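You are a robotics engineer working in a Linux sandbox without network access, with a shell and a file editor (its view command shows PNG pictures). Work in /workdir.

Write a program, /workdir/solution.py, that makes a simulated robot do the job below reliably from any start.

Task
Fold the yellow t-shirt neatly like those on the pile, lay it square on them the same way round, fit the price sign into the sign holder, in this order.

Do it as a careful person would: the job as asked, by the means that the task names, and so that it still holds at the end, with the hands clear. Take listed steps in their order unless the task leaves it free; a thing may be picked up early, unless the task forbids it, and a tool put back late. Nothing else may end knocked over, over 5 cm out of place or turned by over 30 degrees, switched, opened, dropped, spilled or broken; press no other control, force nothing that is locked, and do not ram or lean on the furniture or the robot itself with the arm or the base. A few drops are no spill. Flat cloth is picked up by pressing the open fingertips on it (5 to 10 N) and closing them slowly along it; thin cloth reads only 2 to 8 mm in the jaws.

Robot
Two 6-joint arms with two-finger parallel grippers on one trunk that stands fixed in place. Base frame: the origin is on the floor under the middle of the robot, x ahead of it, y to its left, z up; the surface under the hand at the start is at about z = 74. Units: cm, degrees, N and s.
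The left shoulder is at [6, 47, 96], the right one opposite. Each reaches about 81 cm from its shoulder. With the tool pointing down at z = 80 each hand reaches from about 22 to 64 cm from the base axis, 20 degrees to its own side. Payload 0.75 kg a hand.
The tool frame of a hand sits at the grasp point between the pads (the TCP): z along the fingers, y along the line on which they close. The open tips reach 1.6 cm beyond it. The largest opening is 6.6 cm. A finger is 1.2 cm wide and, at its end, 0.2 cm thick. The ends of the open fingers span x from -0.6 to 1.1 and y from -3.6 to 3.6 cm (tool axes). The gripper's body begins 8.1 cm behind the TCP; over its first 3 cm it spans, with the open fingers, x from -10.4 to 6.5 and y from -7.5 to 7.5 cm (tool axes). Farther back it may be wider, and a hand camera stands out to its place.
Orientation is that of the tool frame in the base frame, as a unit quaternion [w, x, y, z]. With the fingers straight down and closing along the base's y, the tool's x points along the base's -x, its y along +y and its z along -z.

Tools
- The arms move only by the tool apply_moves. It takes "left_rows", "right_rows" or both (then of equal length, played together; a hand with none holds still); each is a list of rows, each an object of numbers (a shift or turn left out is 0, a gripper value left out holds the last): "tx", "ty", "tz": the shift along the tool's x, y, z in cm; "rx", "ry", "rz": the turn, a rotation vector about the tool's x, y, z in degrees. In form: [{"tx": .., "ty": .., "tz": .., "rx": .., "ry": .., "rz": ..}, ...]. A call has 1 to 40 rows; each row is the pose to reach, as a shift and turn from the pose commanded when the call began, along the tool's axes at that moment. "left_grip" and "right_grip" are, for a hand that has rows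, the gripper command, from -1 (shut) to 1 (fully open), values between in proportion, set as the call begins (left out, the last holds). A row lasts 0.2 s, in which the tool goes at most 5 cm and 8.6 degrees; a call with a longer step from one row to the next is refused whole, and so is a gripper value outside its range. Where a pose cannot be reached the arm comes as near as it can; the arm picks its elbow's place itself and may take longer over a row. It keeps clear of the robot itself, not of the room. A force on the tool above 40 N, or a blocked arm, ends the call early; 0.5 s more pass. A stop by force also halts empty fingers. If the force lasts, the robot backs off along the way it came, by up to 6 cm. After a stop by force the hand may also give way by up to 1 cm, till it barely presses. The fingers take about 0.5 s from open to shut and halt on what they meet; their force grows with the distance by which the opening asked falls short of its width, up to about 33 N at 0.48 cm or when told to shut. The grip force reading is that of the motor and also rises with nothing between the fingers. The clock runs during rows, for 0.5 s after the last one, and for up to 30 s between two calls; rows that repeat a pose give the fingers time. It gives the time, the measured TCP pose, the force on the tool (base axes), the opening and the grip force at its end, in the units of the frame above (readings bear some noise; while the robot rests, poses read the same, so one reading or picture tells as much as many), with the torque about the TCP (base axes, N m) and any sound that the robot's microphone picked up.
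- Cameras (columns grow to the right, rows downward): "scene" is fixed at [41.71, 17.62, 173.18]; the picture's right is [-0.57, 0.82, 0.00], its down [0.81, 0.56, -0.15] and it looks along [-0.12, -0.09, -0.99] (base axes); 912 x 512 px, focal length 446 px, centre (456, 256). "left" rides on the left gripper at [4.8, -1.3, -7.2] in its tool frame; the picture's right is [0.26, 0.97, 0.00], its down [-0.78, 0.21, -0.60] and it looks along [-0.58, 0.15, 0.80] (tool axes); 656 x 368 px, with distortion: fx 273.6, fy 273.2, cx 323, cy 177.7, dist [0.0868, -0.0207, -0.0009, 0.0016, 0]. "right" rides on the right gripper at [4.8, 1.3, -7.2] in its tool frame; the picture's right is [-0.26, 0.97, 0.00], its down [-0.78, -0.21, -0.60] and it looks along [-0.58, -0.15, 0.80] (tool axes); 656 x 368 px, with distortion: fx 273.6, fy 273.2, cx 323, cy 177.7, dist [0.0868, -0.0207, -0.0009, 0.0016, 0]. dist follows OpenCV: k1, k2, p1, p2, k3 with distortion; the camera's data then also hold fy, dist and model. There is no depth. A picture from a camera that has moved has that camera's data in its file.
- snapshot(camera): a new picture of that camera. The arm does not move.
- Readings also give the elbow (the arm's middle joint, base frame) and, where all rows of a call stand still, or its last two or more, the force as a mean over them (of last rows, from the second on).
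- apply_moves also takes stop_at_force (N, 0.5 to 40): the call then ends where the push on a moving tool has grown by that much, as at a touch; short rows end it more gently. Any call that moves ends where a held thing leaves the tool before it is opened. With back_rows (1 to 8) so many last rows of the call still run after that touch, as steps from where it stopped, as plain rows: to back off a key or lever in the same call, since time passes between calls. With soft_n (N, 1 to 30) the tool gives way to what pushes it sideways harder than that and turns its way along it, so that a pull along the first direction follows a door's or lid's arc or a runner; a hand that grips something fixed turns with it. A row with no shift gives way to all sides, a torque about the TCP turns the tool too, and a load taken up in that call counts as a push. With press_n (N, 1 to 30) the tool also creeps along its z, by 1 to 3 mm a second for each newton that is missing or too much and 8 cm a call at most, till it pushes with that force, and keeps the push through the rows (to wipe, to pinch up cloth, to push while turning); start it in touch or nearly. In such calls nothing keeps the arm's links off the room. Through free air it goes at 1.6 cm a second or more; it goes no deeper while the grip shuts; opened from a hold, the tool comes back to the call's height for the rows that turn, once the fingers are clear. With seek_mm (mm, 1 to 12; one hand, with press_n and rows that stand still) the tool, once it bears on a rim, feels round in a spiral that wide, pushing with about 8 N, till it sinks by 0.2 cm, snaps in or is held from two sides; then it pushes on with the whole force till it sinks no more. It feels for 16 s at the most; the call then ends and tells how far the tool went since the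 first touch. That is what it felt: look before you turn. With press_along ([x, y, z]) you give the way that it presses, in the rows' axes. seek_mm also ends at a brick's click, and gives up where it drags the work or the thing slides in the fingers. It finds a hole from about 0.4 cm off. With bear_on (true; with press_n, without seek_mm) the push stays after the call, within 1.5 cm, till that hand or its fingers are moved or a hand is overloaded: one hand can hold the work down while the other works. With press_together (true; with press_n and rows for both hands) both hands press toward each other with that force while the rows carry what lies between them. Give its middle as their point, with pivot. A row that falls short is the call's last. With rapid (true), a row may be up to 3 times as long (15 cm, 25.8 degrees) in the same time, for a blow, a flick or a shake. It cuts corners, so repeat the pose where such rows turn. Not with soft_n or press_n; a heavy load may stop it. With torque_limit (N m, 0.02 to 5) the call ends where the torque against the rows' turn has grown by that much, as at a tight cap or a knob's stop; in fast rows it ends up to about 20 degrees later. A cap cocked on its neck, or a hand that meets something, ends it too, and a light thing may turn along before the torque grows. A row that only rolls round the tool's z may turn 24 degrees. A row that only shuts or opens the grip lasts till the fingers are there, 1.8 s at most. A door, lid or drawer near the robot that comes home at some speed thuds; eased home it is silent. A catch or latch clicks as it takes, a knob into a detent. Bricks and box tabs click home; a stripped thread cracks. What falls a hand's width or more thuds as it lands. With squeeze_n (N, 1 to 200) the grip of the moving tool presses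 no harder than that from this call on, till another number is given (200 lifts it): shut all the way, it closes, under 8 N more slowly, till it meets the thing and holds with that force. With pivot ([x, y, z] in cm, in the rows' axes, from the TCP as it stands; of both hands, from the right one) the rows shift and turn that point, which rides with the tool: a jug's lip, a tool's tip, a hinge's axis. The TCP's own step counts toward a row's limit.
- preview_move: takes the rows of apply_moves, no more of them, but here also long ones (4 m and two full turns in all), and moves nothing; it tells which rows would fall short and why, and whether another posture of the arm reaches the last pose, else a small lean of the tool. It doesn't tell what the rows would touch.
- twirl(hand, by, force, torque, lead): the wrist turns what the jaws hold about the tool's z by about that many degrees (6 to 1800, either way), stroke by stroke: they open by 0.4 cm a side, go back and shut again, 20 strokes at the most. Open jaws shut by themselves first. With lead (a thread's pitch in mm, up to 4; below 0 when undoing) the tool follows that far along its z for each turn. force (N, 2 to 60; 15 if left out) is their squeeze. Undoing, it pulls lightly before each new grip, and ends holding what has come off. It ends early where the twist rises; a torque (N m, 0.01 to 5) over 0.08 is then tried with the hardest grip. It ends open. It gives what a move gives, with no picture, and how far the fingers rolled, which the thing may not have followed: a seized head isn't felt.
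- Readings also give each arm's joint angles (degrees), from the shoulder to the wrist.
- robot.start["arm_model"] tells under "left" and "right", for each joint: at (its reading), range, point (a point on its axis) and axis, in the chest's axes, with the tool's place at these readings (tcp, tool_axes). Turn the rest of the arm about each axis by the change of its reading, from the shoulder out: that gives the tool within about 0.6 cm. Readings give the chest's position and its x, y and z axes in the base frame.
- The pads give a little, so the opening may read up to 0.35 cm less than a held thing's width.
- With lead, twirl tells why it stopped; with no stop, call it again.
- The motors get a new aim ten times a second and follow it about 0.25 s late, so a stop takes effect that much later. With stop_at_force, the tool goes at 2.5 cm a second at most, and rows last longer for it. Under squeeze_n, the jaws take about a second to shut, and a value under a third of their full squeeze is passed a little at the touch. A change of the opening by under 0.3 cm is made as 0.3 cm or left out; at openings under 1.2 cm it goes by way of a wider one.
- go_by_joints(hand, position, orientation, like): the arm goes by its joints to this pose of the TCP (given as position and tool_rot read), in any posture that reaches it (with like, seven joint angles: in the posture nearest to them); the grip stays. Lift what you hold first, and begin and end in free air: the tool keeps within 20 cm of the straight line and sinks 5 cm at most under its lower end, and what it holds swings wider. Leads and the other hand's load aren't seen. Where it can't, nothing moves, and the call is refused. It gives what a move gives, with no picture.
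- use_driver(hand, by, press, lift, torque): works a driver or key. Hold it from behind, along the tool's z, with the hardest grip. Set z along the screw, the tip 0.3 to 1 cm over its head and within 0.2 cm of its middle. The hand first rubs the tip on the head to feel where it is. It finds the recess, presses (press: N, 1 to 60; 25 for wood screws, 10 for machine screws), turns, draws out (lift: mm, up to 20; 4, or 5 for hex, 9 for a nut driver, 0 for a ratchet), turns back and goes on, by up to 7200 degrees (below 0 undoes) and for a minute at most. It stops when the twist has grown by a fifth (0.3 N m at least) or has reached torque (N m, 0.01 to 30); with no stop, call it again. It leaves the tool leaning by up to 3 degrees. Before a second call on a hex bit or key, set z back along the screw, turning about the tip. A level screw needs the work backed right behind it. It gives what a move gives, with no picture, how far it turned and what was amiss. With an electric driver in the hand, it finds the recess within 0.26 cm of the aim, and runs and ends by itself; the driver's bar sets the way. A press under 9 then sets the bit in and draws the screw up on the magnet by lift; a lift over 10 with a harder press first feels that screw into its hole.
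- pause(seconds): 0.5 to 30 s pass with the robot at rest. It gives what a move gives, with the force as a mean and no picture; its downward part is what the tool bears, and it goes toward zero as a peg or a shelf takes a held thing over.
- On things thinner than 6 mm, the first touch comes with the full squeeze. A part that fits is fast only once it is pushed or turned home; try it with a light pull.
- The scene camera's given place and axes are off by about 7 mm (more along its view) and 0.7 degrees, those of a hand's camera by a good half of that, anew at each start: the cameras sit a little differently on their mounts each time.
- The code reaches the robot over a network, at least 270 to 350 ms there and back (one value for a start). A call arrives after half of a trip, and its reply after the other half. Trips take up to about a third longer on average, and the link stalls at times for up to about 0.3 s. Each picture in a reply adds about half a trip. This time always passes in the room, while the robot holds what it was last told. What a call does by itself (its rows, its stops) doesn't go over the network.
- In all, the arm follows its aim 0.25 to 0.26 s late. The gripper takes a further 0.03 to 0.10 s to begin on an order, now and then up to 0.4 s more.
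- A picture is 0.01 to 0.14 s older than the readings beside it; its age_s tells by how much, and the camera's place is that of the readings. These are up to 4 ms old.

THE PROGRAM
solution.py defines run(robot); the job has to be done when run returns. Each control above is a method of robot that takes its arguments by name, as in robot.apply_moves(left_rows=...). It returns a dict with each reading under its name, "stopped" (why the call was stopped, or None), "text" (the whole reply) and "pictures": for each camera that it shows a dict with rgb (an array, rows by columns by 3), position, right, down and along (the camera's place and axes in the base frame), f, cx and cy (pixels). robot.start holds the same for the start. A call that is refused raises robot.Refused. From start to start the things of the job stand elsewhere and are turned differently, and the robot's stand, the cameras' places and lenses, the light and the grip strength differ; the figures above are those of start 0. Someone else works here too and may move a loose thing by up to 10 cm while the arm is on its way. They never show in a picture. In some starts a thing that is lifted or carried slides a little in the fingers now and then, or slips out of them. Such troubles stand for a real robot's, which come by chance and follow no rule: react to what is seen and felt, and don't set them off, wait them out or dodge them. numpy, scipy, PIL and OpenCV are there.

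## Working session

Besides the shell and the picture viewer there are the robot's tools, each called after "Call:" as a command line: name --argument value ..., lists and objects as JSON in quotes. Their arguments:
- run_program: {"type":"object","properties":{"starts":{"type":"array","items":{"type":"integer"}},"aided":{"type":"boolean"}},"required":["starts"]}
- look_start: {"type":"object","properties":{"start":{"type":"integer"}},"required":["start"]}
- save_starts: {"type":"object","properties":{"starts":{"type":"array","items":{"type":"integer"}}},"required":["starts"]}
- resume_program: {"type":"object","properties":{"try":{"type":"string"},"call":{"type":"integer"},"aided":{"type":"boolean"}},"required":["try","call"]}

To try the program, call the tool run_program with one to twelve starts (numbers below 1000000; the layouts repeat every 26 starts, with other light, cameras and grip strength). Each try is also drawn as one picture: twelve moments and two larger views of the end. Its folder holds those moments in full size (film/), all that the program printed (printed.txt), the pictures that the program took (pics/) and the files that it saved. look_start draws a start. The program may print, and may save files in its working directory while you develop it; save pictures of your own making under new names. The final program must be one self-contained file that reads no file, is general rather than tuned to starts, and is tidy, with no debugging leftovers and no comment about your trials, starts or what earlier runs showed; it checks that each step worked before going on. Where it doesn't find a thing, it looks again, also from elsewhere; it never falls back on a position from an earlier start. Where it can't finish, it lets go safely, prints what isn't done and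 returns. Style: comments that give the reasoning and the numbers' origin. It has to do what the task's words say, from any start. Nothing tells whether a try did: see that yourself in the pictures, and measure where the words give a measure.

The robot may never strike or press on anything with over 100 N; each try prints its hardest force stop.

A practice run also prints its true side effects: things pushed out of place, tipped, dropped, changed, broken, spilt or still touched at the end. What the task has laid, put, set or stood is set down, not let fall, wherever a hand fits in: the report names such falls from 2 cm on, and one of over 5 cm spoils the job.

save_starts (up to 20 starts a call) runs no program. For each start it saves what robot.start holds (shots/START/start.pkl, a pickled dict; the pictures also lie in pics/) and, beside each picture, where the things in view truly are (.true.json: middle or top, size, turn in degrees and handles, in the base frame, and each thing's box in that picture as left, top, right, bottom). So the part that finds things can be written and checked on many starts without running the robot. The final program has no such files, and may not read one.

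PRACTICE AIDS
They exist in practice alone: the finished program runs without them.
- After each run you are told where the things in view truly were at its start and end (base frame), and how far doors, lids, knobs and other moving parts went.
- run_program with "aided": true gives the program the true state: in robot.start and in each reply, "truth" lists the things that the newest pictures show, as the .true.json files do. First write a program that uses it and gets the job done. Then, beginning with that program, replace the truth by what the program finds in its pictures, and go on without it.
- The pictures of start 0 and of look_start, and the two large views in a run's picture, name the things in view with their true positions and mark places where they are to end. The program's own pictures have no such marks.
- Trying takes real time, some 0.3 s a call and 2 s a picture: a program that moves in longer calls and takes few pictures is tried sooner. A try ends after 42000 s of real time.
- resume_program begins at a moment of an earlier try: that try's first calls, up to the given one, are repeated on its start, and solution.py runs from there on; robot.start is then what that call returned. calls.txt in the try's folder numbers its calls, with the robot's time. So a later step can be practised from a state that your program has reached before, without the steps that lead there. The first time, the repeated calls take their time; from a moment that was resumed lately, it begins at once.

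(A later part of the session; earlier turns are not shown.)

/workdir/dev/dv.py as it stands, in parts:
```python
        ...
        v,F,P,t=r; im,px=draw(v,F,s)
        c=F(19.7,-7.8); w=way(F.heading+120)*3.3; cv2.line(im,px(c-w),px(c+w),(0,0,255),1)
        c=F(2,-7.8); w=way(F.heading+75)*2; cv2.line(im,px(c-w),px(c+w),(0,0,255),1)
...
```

View /workdir/view/b.jpg

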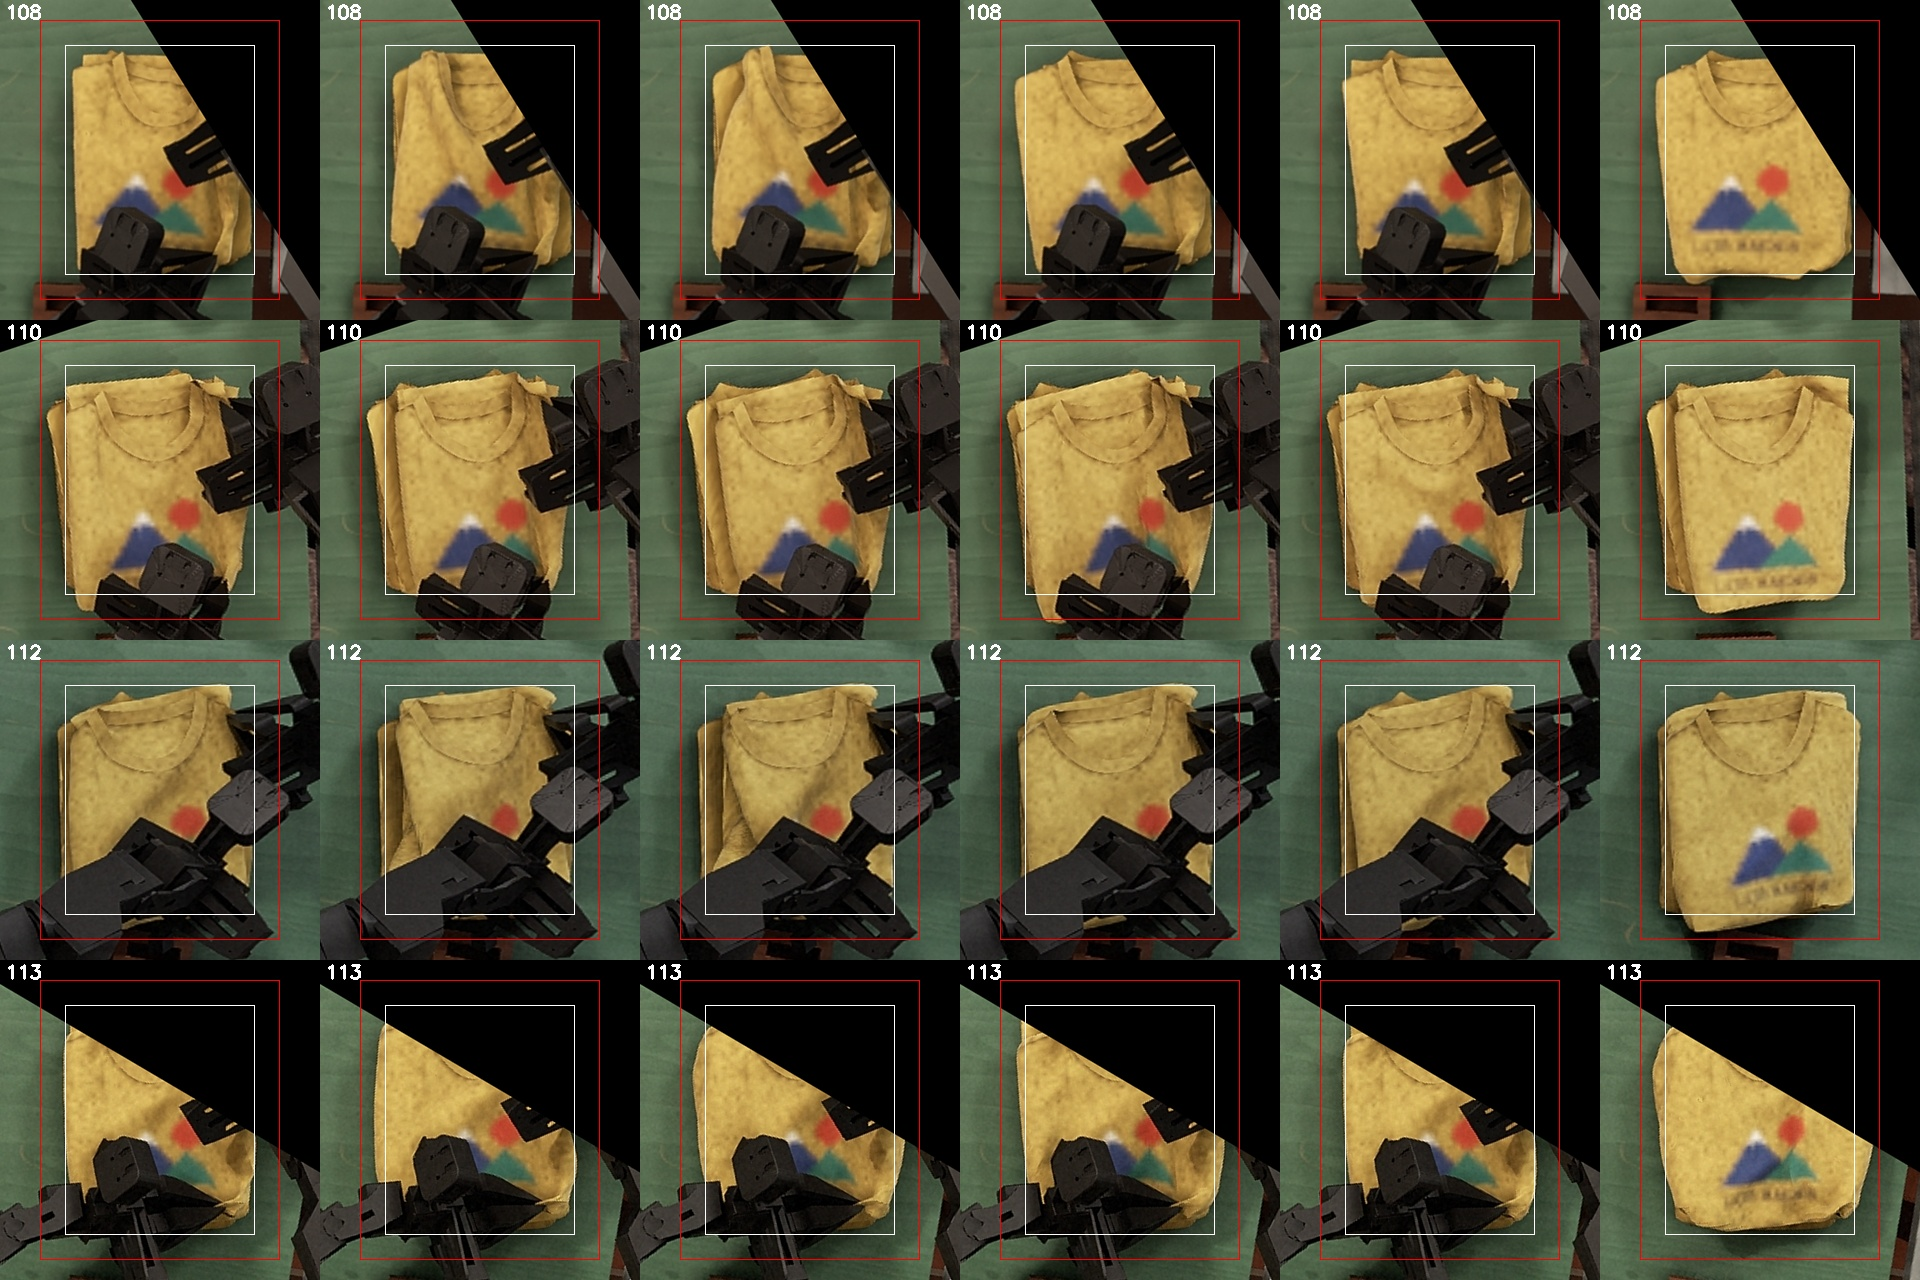

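View /workdir/view/c.jpg

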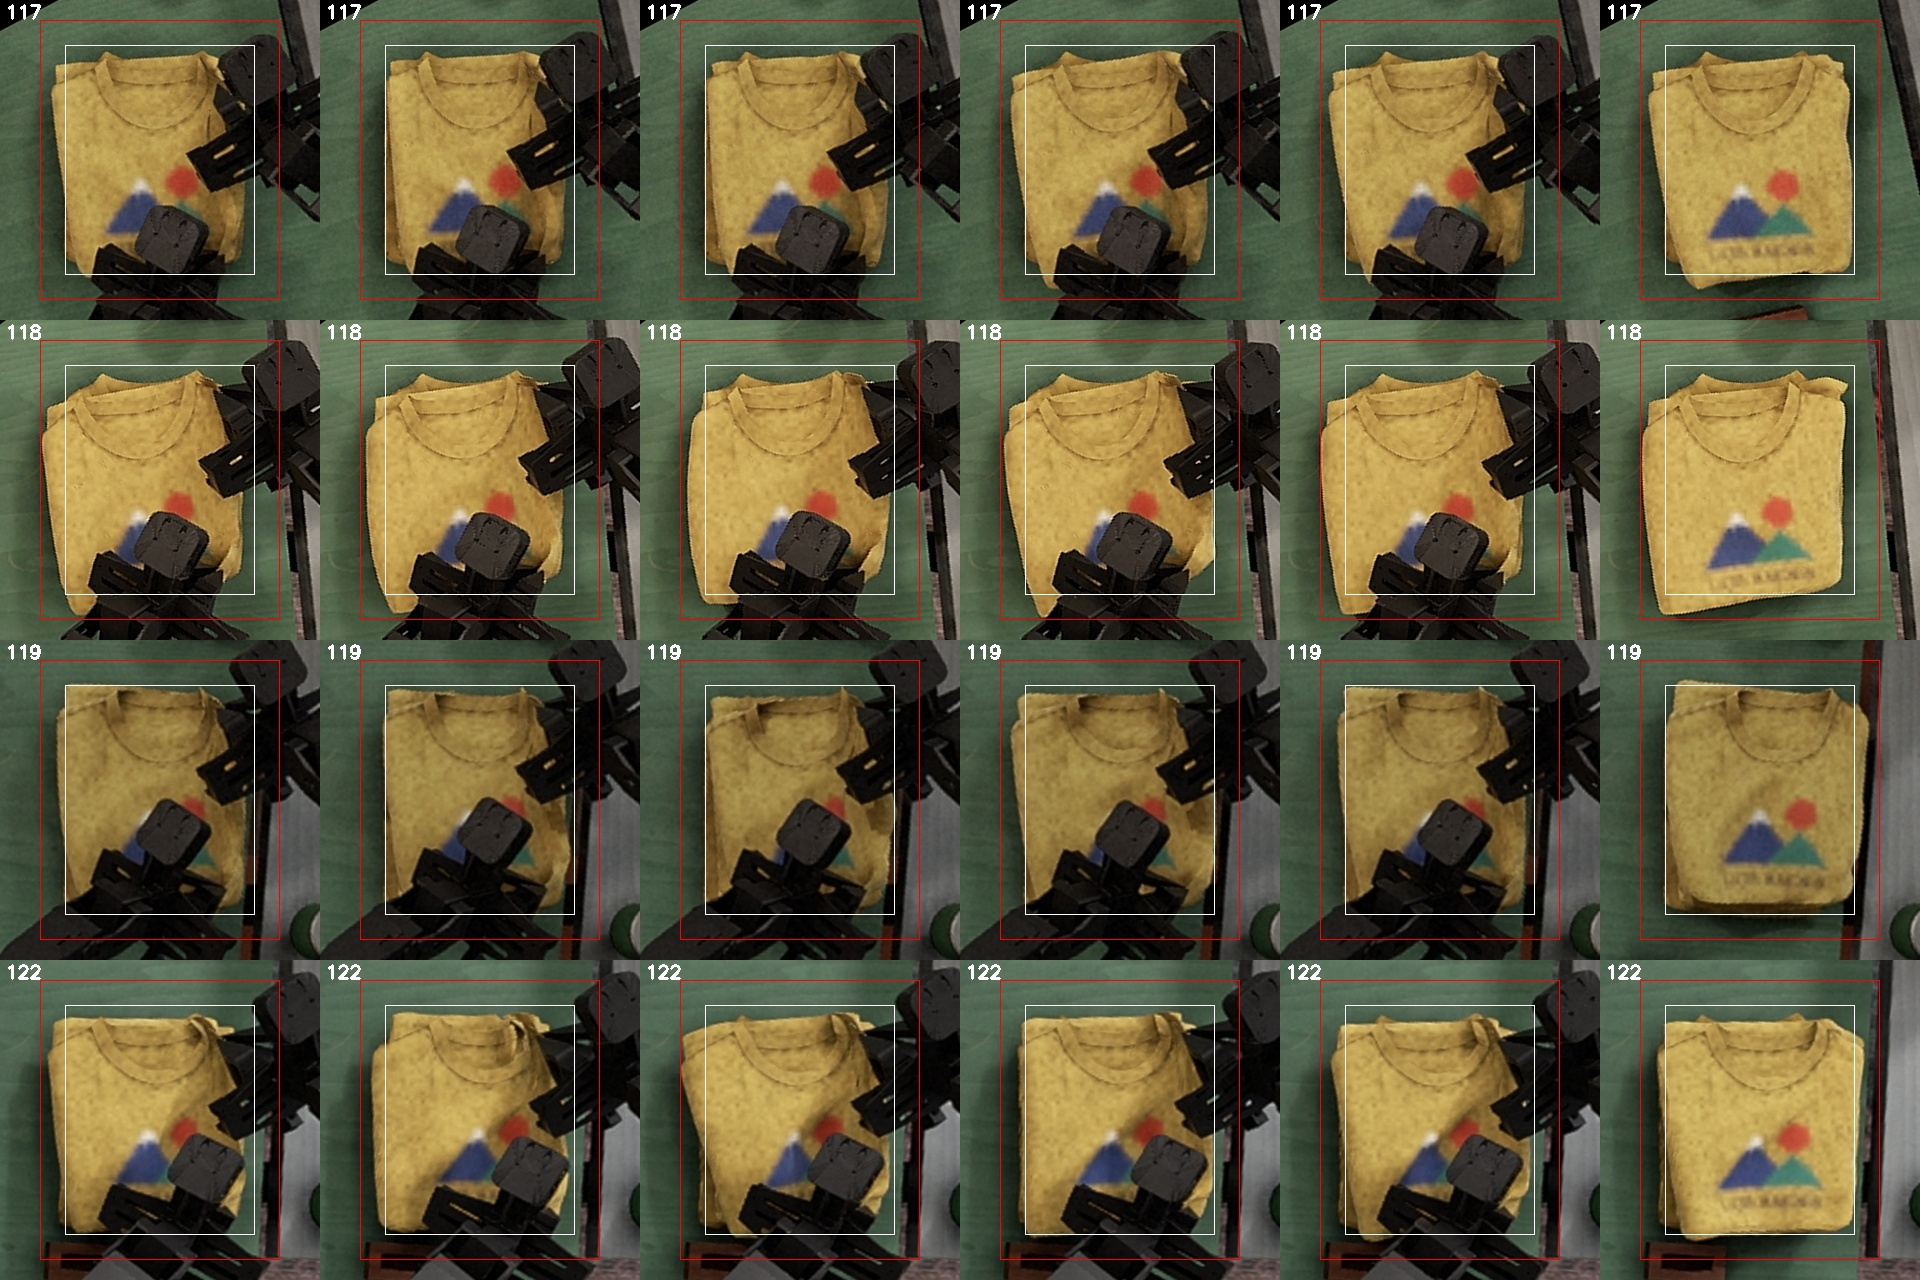

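View /workdir/view/a.jpg

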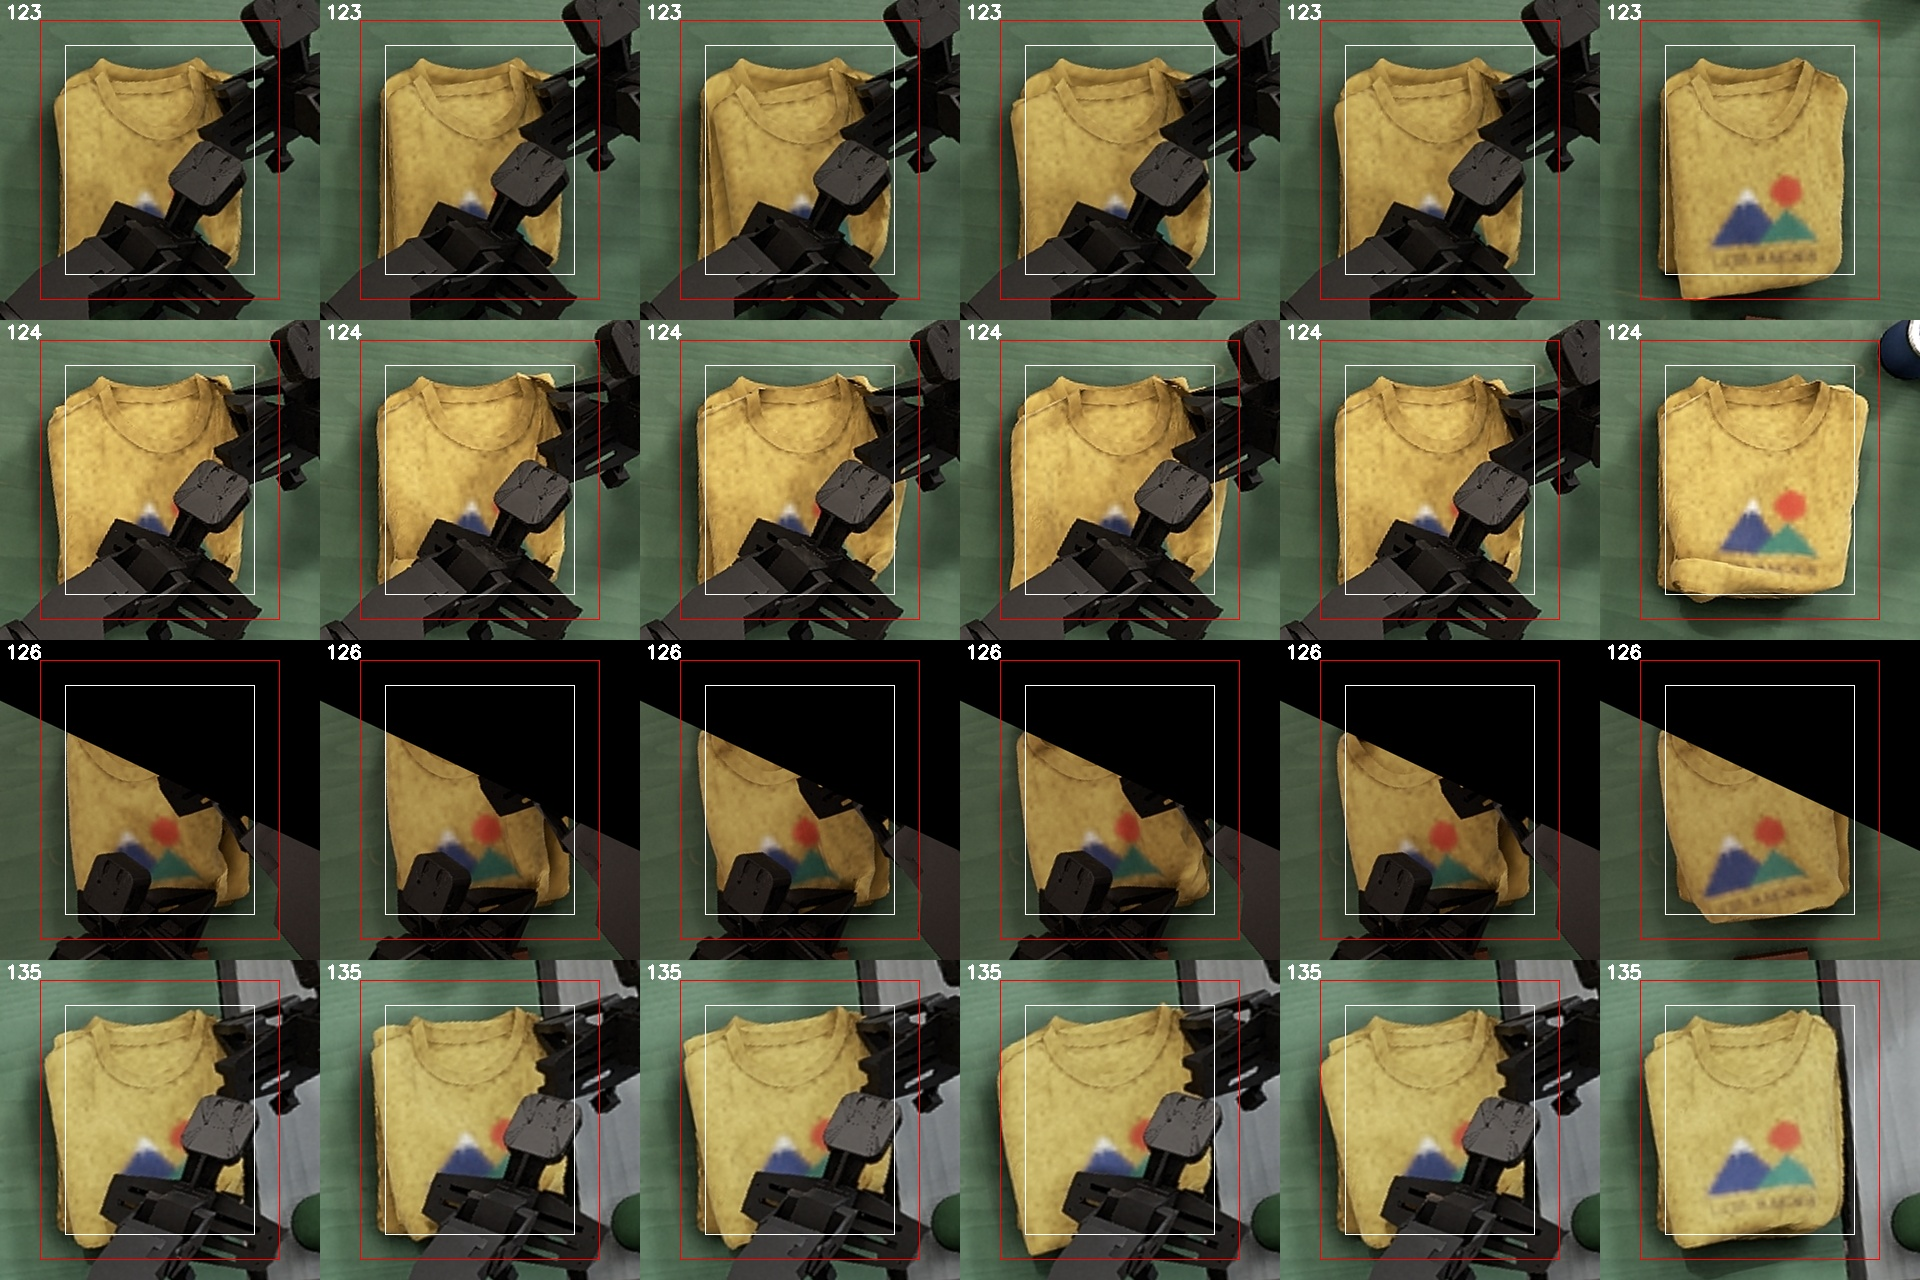

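```bash
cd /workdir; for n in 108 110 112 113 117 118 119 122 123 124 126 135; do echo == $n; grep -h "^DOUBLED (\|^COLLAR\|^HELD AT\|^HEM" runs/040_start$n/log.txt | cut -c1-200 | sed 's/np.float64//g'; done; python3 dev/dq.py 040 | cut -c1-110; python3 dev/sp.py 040
```

```text
== 108
DOUBLED (42.8 0.5 h1.8) (41.8 1.0 h-0.0) [-1.04  0.56] -3.01 1.0 0.71006024
COLLAR [-0.2 -0.2] 0.058
HELD AT [ 2.76 -8.42 79.41] [20.22 -8.32 78.74] [-9.74 -4.54 79.41] [ 7.71 -5.   78.74] {'right': (32.957225679304464), 'left': (-15.042774320695539)}
HEM 28.5 5.38 0.27 [-2.2  -0.18  6.57]
== 110
DOUBLED (45.8 -1.9 h-2.0) (44.5 -2.3 h-4.5) [-1.31 -0.41] -4.23 1.0 0.7458457
COLLAR [-0.2 -0.4] 0.064
HELD AT [ 3.21 -8.22 79.73] [19.96 -8.61 79.  ] [-9.67 -5.37 79.73] [ 7.04 -6.49 79.  ] {'right': (28.49350905157818), 'left': (-19.50649094842182)}
HEM 23.75 7.31 0.31 [-2.36  0.02  6.64]
HEM 23.75 9.19 0.42 [-2.07  0.22  8.3 ]
== 112
DOUBLED (36.8 -9.6 h9.5) (36.3 -8.7 h7.3) [-0.4   0.99] -3.72 1.0 0.7241947
COLLAR [-0.2  0.2] 0.065
HELD AT [ 2.39 -8.34 78.71] [19.92 -7.86 79.17] [-9.54 -4.03 78.71] [ 7.99 -4.24 79.17] {'right': (40.30874542709422), 'left': (-35.014287438568516)}
HEM 24.75 6.88 0.36 [-2.14 -0.53  7.08]
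== 113
DOUBLED (46.8 -5.0 h9.2) (46.2 -4.0 h9.0) [-0.37  1.11] -0.31 1.0 0.68442273
COLLAR [-0.2  0.2] 0.041
HELD AT [ 2.92 -8.06 78.99] [20.02 -7.73 78.78] [-8.67 -3.56 78.99] [ 8.43 -3.28 78.78] {'right': (41.998658036660984), 'left': (-35.66947550246278)}
HEM 15.12 2.44 0.4 [-2.23 -0.64  6.1 ]
== 117
DOUBLED (46.6 -0.2 h-12.3) (46.3 1.4 h-14.5) [-0.65  1.48] -3.66 1.0 0.72673327
COLLAR [-0.2  0. ] 0.064
HELD AT [ 2.57 -7.97 79.43] [19.7  -7.79 79.11] [-9.59 -3.18 79.43] [ 7.54 -3.67 79.11] {'right': (18.46954321338586), 'left': (-29.53045678661414)}
HEM 26.56 5.06 0.42 [-2.22  0.41  6.1 ]
== 118
DOUBLED (49.0 -3.6 h-5.3) (48.3 -1.9 h-5.0) [-0.81  1.6 ] 0.39 1.0 0.66999424
COLLAR [-0.  -0.2] 0.063
HELD AT [ 2.63 -8.25 79.33] [20.13 -8.02 78.53] [-9.35 -3.23 79.33] [ 8.15 -2.94 78.53] {'right': (27.967978197884467), 'left': (-28.140848075308803)}
HEM 22.31 8.88 0.28 [-2.13 -0.14  5.99]
HEM 22.31 8.31 0.38 [-2.31 -0.11  5.98]
== 119
DOUBLED (46.7 -4.5 h4.5) (46.0 -2.7 h5.6) [-0.53  1.84] 1.91 1.0 0.660281
COLLAR [-0.  -0.2] 0.061
HELD AT [ 2.44 -8.15 78.79] [20.04 -8.27 79.13] [-9.13 -2.86 78.79] [ 8.47 -2.63 79.13] {'right': (38.6277795693454), 'left': (-25.866286382586992)}
HEM 15.06 3.56 0.33 [-2.2  -0.37  6.19]
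HEM 15.06 5.56 0.42 [-2.08 -0.55  6.26]
== 122
DOUBLED (47.0 -1.6 h2.7) (46.1 -0.6 h3.4) [-0.84  1.05] 1.11 1.0 0.6832304
COLLAR [-0.2  0. ] 0.065
HELD AT [ 2.92 -8.21 78.93] [19.95 -7.71 78.98] [-9.03 -3.72 78.93] [ 8.   -3.03 78.98] {'right': (36.39664478724128), 'left': (-16.69128128773176)}
HEM 21.06 5.38 0.36 [-2.14 -0.66  5.7 ]
== 123
DOUBLED (43.7 -6.3 h6.5) (41.9 -4.4 h5.9) [-1.53  2.12] -1.07 1.0 0.7067037
COLLAR [-0.2  0. ] 0.068
HELD AT [ 3.32 -8.4  79.36] [20.   -8.04 79.23] [-9.5  -2.91 79.36] [ 7.18 -2.74 79.23] {'right': (38.861221868160754), 'left': (-26.748458238578003)}
HEM 17.81 5.38 0.25 [-2.26 -0.29  6.28]
HEM 17.81 5.12 0.4 [-2.16 -0.4   6.26]
== 124
DOUBLED (45.5 -4.4 h10.7) (44.6 -3.0 h9.3) [-0.69  1.55] -2.39 1.0 0.6989443
COLLAR [-0.2 -0.2] 0.058
HELD AT [ 2.74 -8.12 79.42] [19.97 -8.37 79.04] [-9.35 -3.23 79.42] [ 7.87 -3.92 79.04] {'right': (42.254306839714275), 'left': (-23.80628902081628)}
HEM 17.44 2.38 0.39 [-2.4  -0.43  6.08]
== 126
DOUBLED (46.8 -0.6 h-8.5) (46.9 0.2 h-11.4) [-0.02  0.82] -4.76 1.0 0.7652283
COLLAR [-0.4 -0.2] 0.025
HELD AT [ 2.36 -7.98 78.98] [20.06 -8.08 78.81] [-9.26 -3.87 78.98] [ 8.41 -4.84 78.81] {'right': (21.638401734740654), 'left': (-26.361598265259346)}
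HEM 17.0 2.69 0.26 [-2.29  0.18  6.16]
HEM 17.0 3.69 0.23 [-2.4   0.52  6.24]
HEM 17.0 4.69 0.35 [-2.3   0.19  6.14]
== 135
DOUBLED (47.2 -2.5 h-5.6) (47.4 -1.9 h-5.6) [0.08 0.61] -0.11 1.0 0.66986203
COLLAR [-0.6 -0.4] 0.051
HELD AT [ 2.24 -8.36 79.26] [19.5  -8.55 78.45] [-8.88 -4.34 79.26] [ 8.38 -4.55 78.45] {'right': (27.36407936151934), 'left': (-24.72263072753455)}
HEM 22.94 5.06 0.38 [-2.33 -0.13  6.39]
040 108 D hemL   8.6  17.9 hemR  10.0 -11.0 slL  -1.8  20.9 neck   8.7   2.3 q -11.6 -12.2 -11.6  17.7 | K NL 
040 110 D hemL   7.7  18.1 hemR   9.9 -11.3 slL   0.4  20.8 neck   8.4   0.9 q  -9.2 -16.0 -11.6  17.2 | K NL 
040 112 D hemL   7.9  20.7 hemR  10.8  -9.9 slL  -1.5  23.4 neck   9.7   3.8 q -10.9 -11.3 -11.2  19.0 | K NL 
040 113 D hemL   6.8  17.2 hemR   9.2 -10.2 slL  -0.3  21.8 neck   9.9   3.4 q -11.7 -11.6 -10.8  18.1 | K NL 
040 117 D hemL   8.6  19.5 hemR   9.4 -10.7 slL  -0.8  22.4 neck   9.1   3.3 q -11.1 -11.9 -10.6  18.7 | K NL 
040 118 D hemL   7.5  20.6 hemR   9.6 -10.4 slL  -1.4  24.6 neck   8.7   4.3 q -11.0 -11.5 -11.3  19.2 | K NL 
040 119 D hemL   7.8  18.1 hemR   9.2 -11.0 slL  -0.3  22.2 neck   9.7   4.6 q -11.4 -11.1 -11.1  18.9 | K NL 
040 122 D hemL   8.4  18.2 hemR   9.2 -11.1 slL   1.2  20.3 neck   8.7   4.2 q -10.9 -11.6 -11.0  18.9 | K NL 
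040 123 D hemL   7.1  19.4 hemR   9.4 -10.0 slL   0.8  22.8 neck   9.2   4.5 q -11.6 -11.1 -11.3  19.7 | K NL 
040 124 D hemL   7.2  20.0 hemR  10.4 -10.0 slL   1.8  22.6 neck   9.5   2.8 q -11.1 -11.8 -10.8  18.6 | K NL 
040 126 D hemL   8.6  18.4 hemR   9.4 -10.7 slL  -1.6  22.2 neck   9.2   2.9 q -11.2 -12.4  -7.0  21.7 | K NL 
040 135 D hemL   7.9  18.9 hemR   9.3 -11.1 slL  -0.4  22.8 neck   8.9   2.6 q -11.8 -12.1 -11.4  17.8 | K NL 
l 0.19 040:122 try1 edge  2.4 along 21.9 tilt 22 head   90 roll -0.7 | hem 19.5 14.8 first 0.19
l 0.25 040:123 try1 edge  2.7 along 21.9 tilt 30 head   82 roll  0.4 | hem 18.3 15.9 first 0.38
l 0.26 040:126 try1 edge  2.1 along 21.9 tilt 32 head   90 roll -0.6 | hem 19.8 15.0 first 0.38
l 0.28 040:113 try1 edge  3.0 along 22.0 tilt 30 head   90 roll -0.1 | hem 18.0 13.8 first 0.28
l 0.29 040:118 try1 edge  nan along 21.9 tilt 35 head   90 roll  0.3 | hem 18.7 17.2 first 0.36
l 0.30 040:117 try1 edge  2.4 along 22.1 tilt 30 head   90 roll  0.7 | hem 19.8 16.1 first 0.45
l 0.31 040:110 try1 edge  nan along 21.9 tilt  5 head   90 roll  1.9 | hem 18.9 14.7 first 0.31
l 0.31 040:122 try2 edge  2.3 along 21.6 tilt 22 head   90 roll -0.7 | hem 19.5 14.8 first 0.48
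l 0.32 040:108 try1 edge  1.5 along 21.8 tilt  8 head   90 roll  0.9 | hem 19.8 14.5 first 0.54
l 0.32 040:112 try1 edge  2.3 along 21.8 tilt  0 head  -90 roll -0.2 | hem 19.1 17.3 first 0.32
l 0.32 040:135 try1 edge  2.1 along 22.0 tilt 42 head   82 roll -0.1 | hem 19.2 15.4 first 0.32
l 0.33 040:119 try1 edge  2.7 along 21.7 tilt 30 head   90 roll -0.8 | hem 19.0 14.8 first 0.48
l 0.34 040:124 try1 edge  2.1 along 21.9 tilt 30 head   90 roll  1.5 | hem 18.5 16.6 first 0.52
r 0.00 040:112 try1 edge  2.2 along 22.3 tilt 15 head   90 roll -2.8 | hem 22.0 13.3 first 0.00
r 0.22 040:119 try1 edge  1.9 along 22.0 tilt 30 head   90 roll  1.9 | hem 20.3 14.3 first 0.35
r 0.22 040:122 try1 edge  2.0 along 21.4 tilt 48 head  103 roll  0.1 | hem 20.3 14.6 first 0.22
r 0.24 040:135 try1 edge  1.9 along 22.2 tilt 30 head   90 roll -2.4 | hem 20.6 14.6 first 0.43
r 0.27 040:112 try2 edge  2.6 along 22.7 tilt 18 head   90 roll -2.8 | hem 22.0 13.3 first 0.27
r 0.29 040:126 try1 edge  2.3 along 21.9 tilt 38 head   90 roll  0.9 | hem 20.6 14.1 first 0.43
r 0.30 040:117 try1 edge  2.0 along 22.0 tilt 30 head   90 roll -0.6 | hem 20.6 14.1 first 0.46
r 0.30 040:123 try1 edge  2.1 along 22.4 tilt 15 head   90 roll -3.0 | hem 20.6 13.5 first 0.40
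r 0.32 040:108 try1 edge  3.2 along 22.3 tilt 38 head   90 roll  6.3 | hem 21.2 14.5 first 0.32
r 0.32 040:113 try1 edge  1.8 along 22.1 tilt 28 head   90 roll -1.7 | hem 20.4 13.6 first 0.48
r 0.32 040:118 try1 edge  2.2 along 21.9 tilt 22 head   90 roll -2.9 | hem 20.8 13.7 first 0.52
r 0.33 040:110 try1 edge  3.8 along 21.8 tilt 48 head  111 roll  2.4 | hem 21.1 14.7 first 0.43
r 0.38 040:124 try1 edge  1.8 along 22.1 tilt  5 head   90 roll -0.4 | hem 21.7 13.5 first 0.38
```

```bash
cd /workdir && sed -i 's/c=F(19.7,-7.8); w=way(F.heading+120)\*3.3/c=F(19.8,-8.1); w=way(F.heading+123)*2.7/' dev/dv.py && python3 dev/dv.py "040:108 040:110 040:112 040:113 040:117 040:118 040:119 040:122 040:123 040:124 040:126 040:135" 10 4; grep -n "stop" runs/040_start123/log.txt | cut -c1-330
```

```text
85:[64 pinch t=118.6 w=862] r [48.   6.8 76.7] e[-0.4  0.3  0.4] F[1 0 4] o2.88 g0.0 q[ 42  40  46 -64] ['stopped in row 1 (right hand): the force on the tool passed its limit at 40 N (the readings are from after the stop); the commanded pose is now the me']
```

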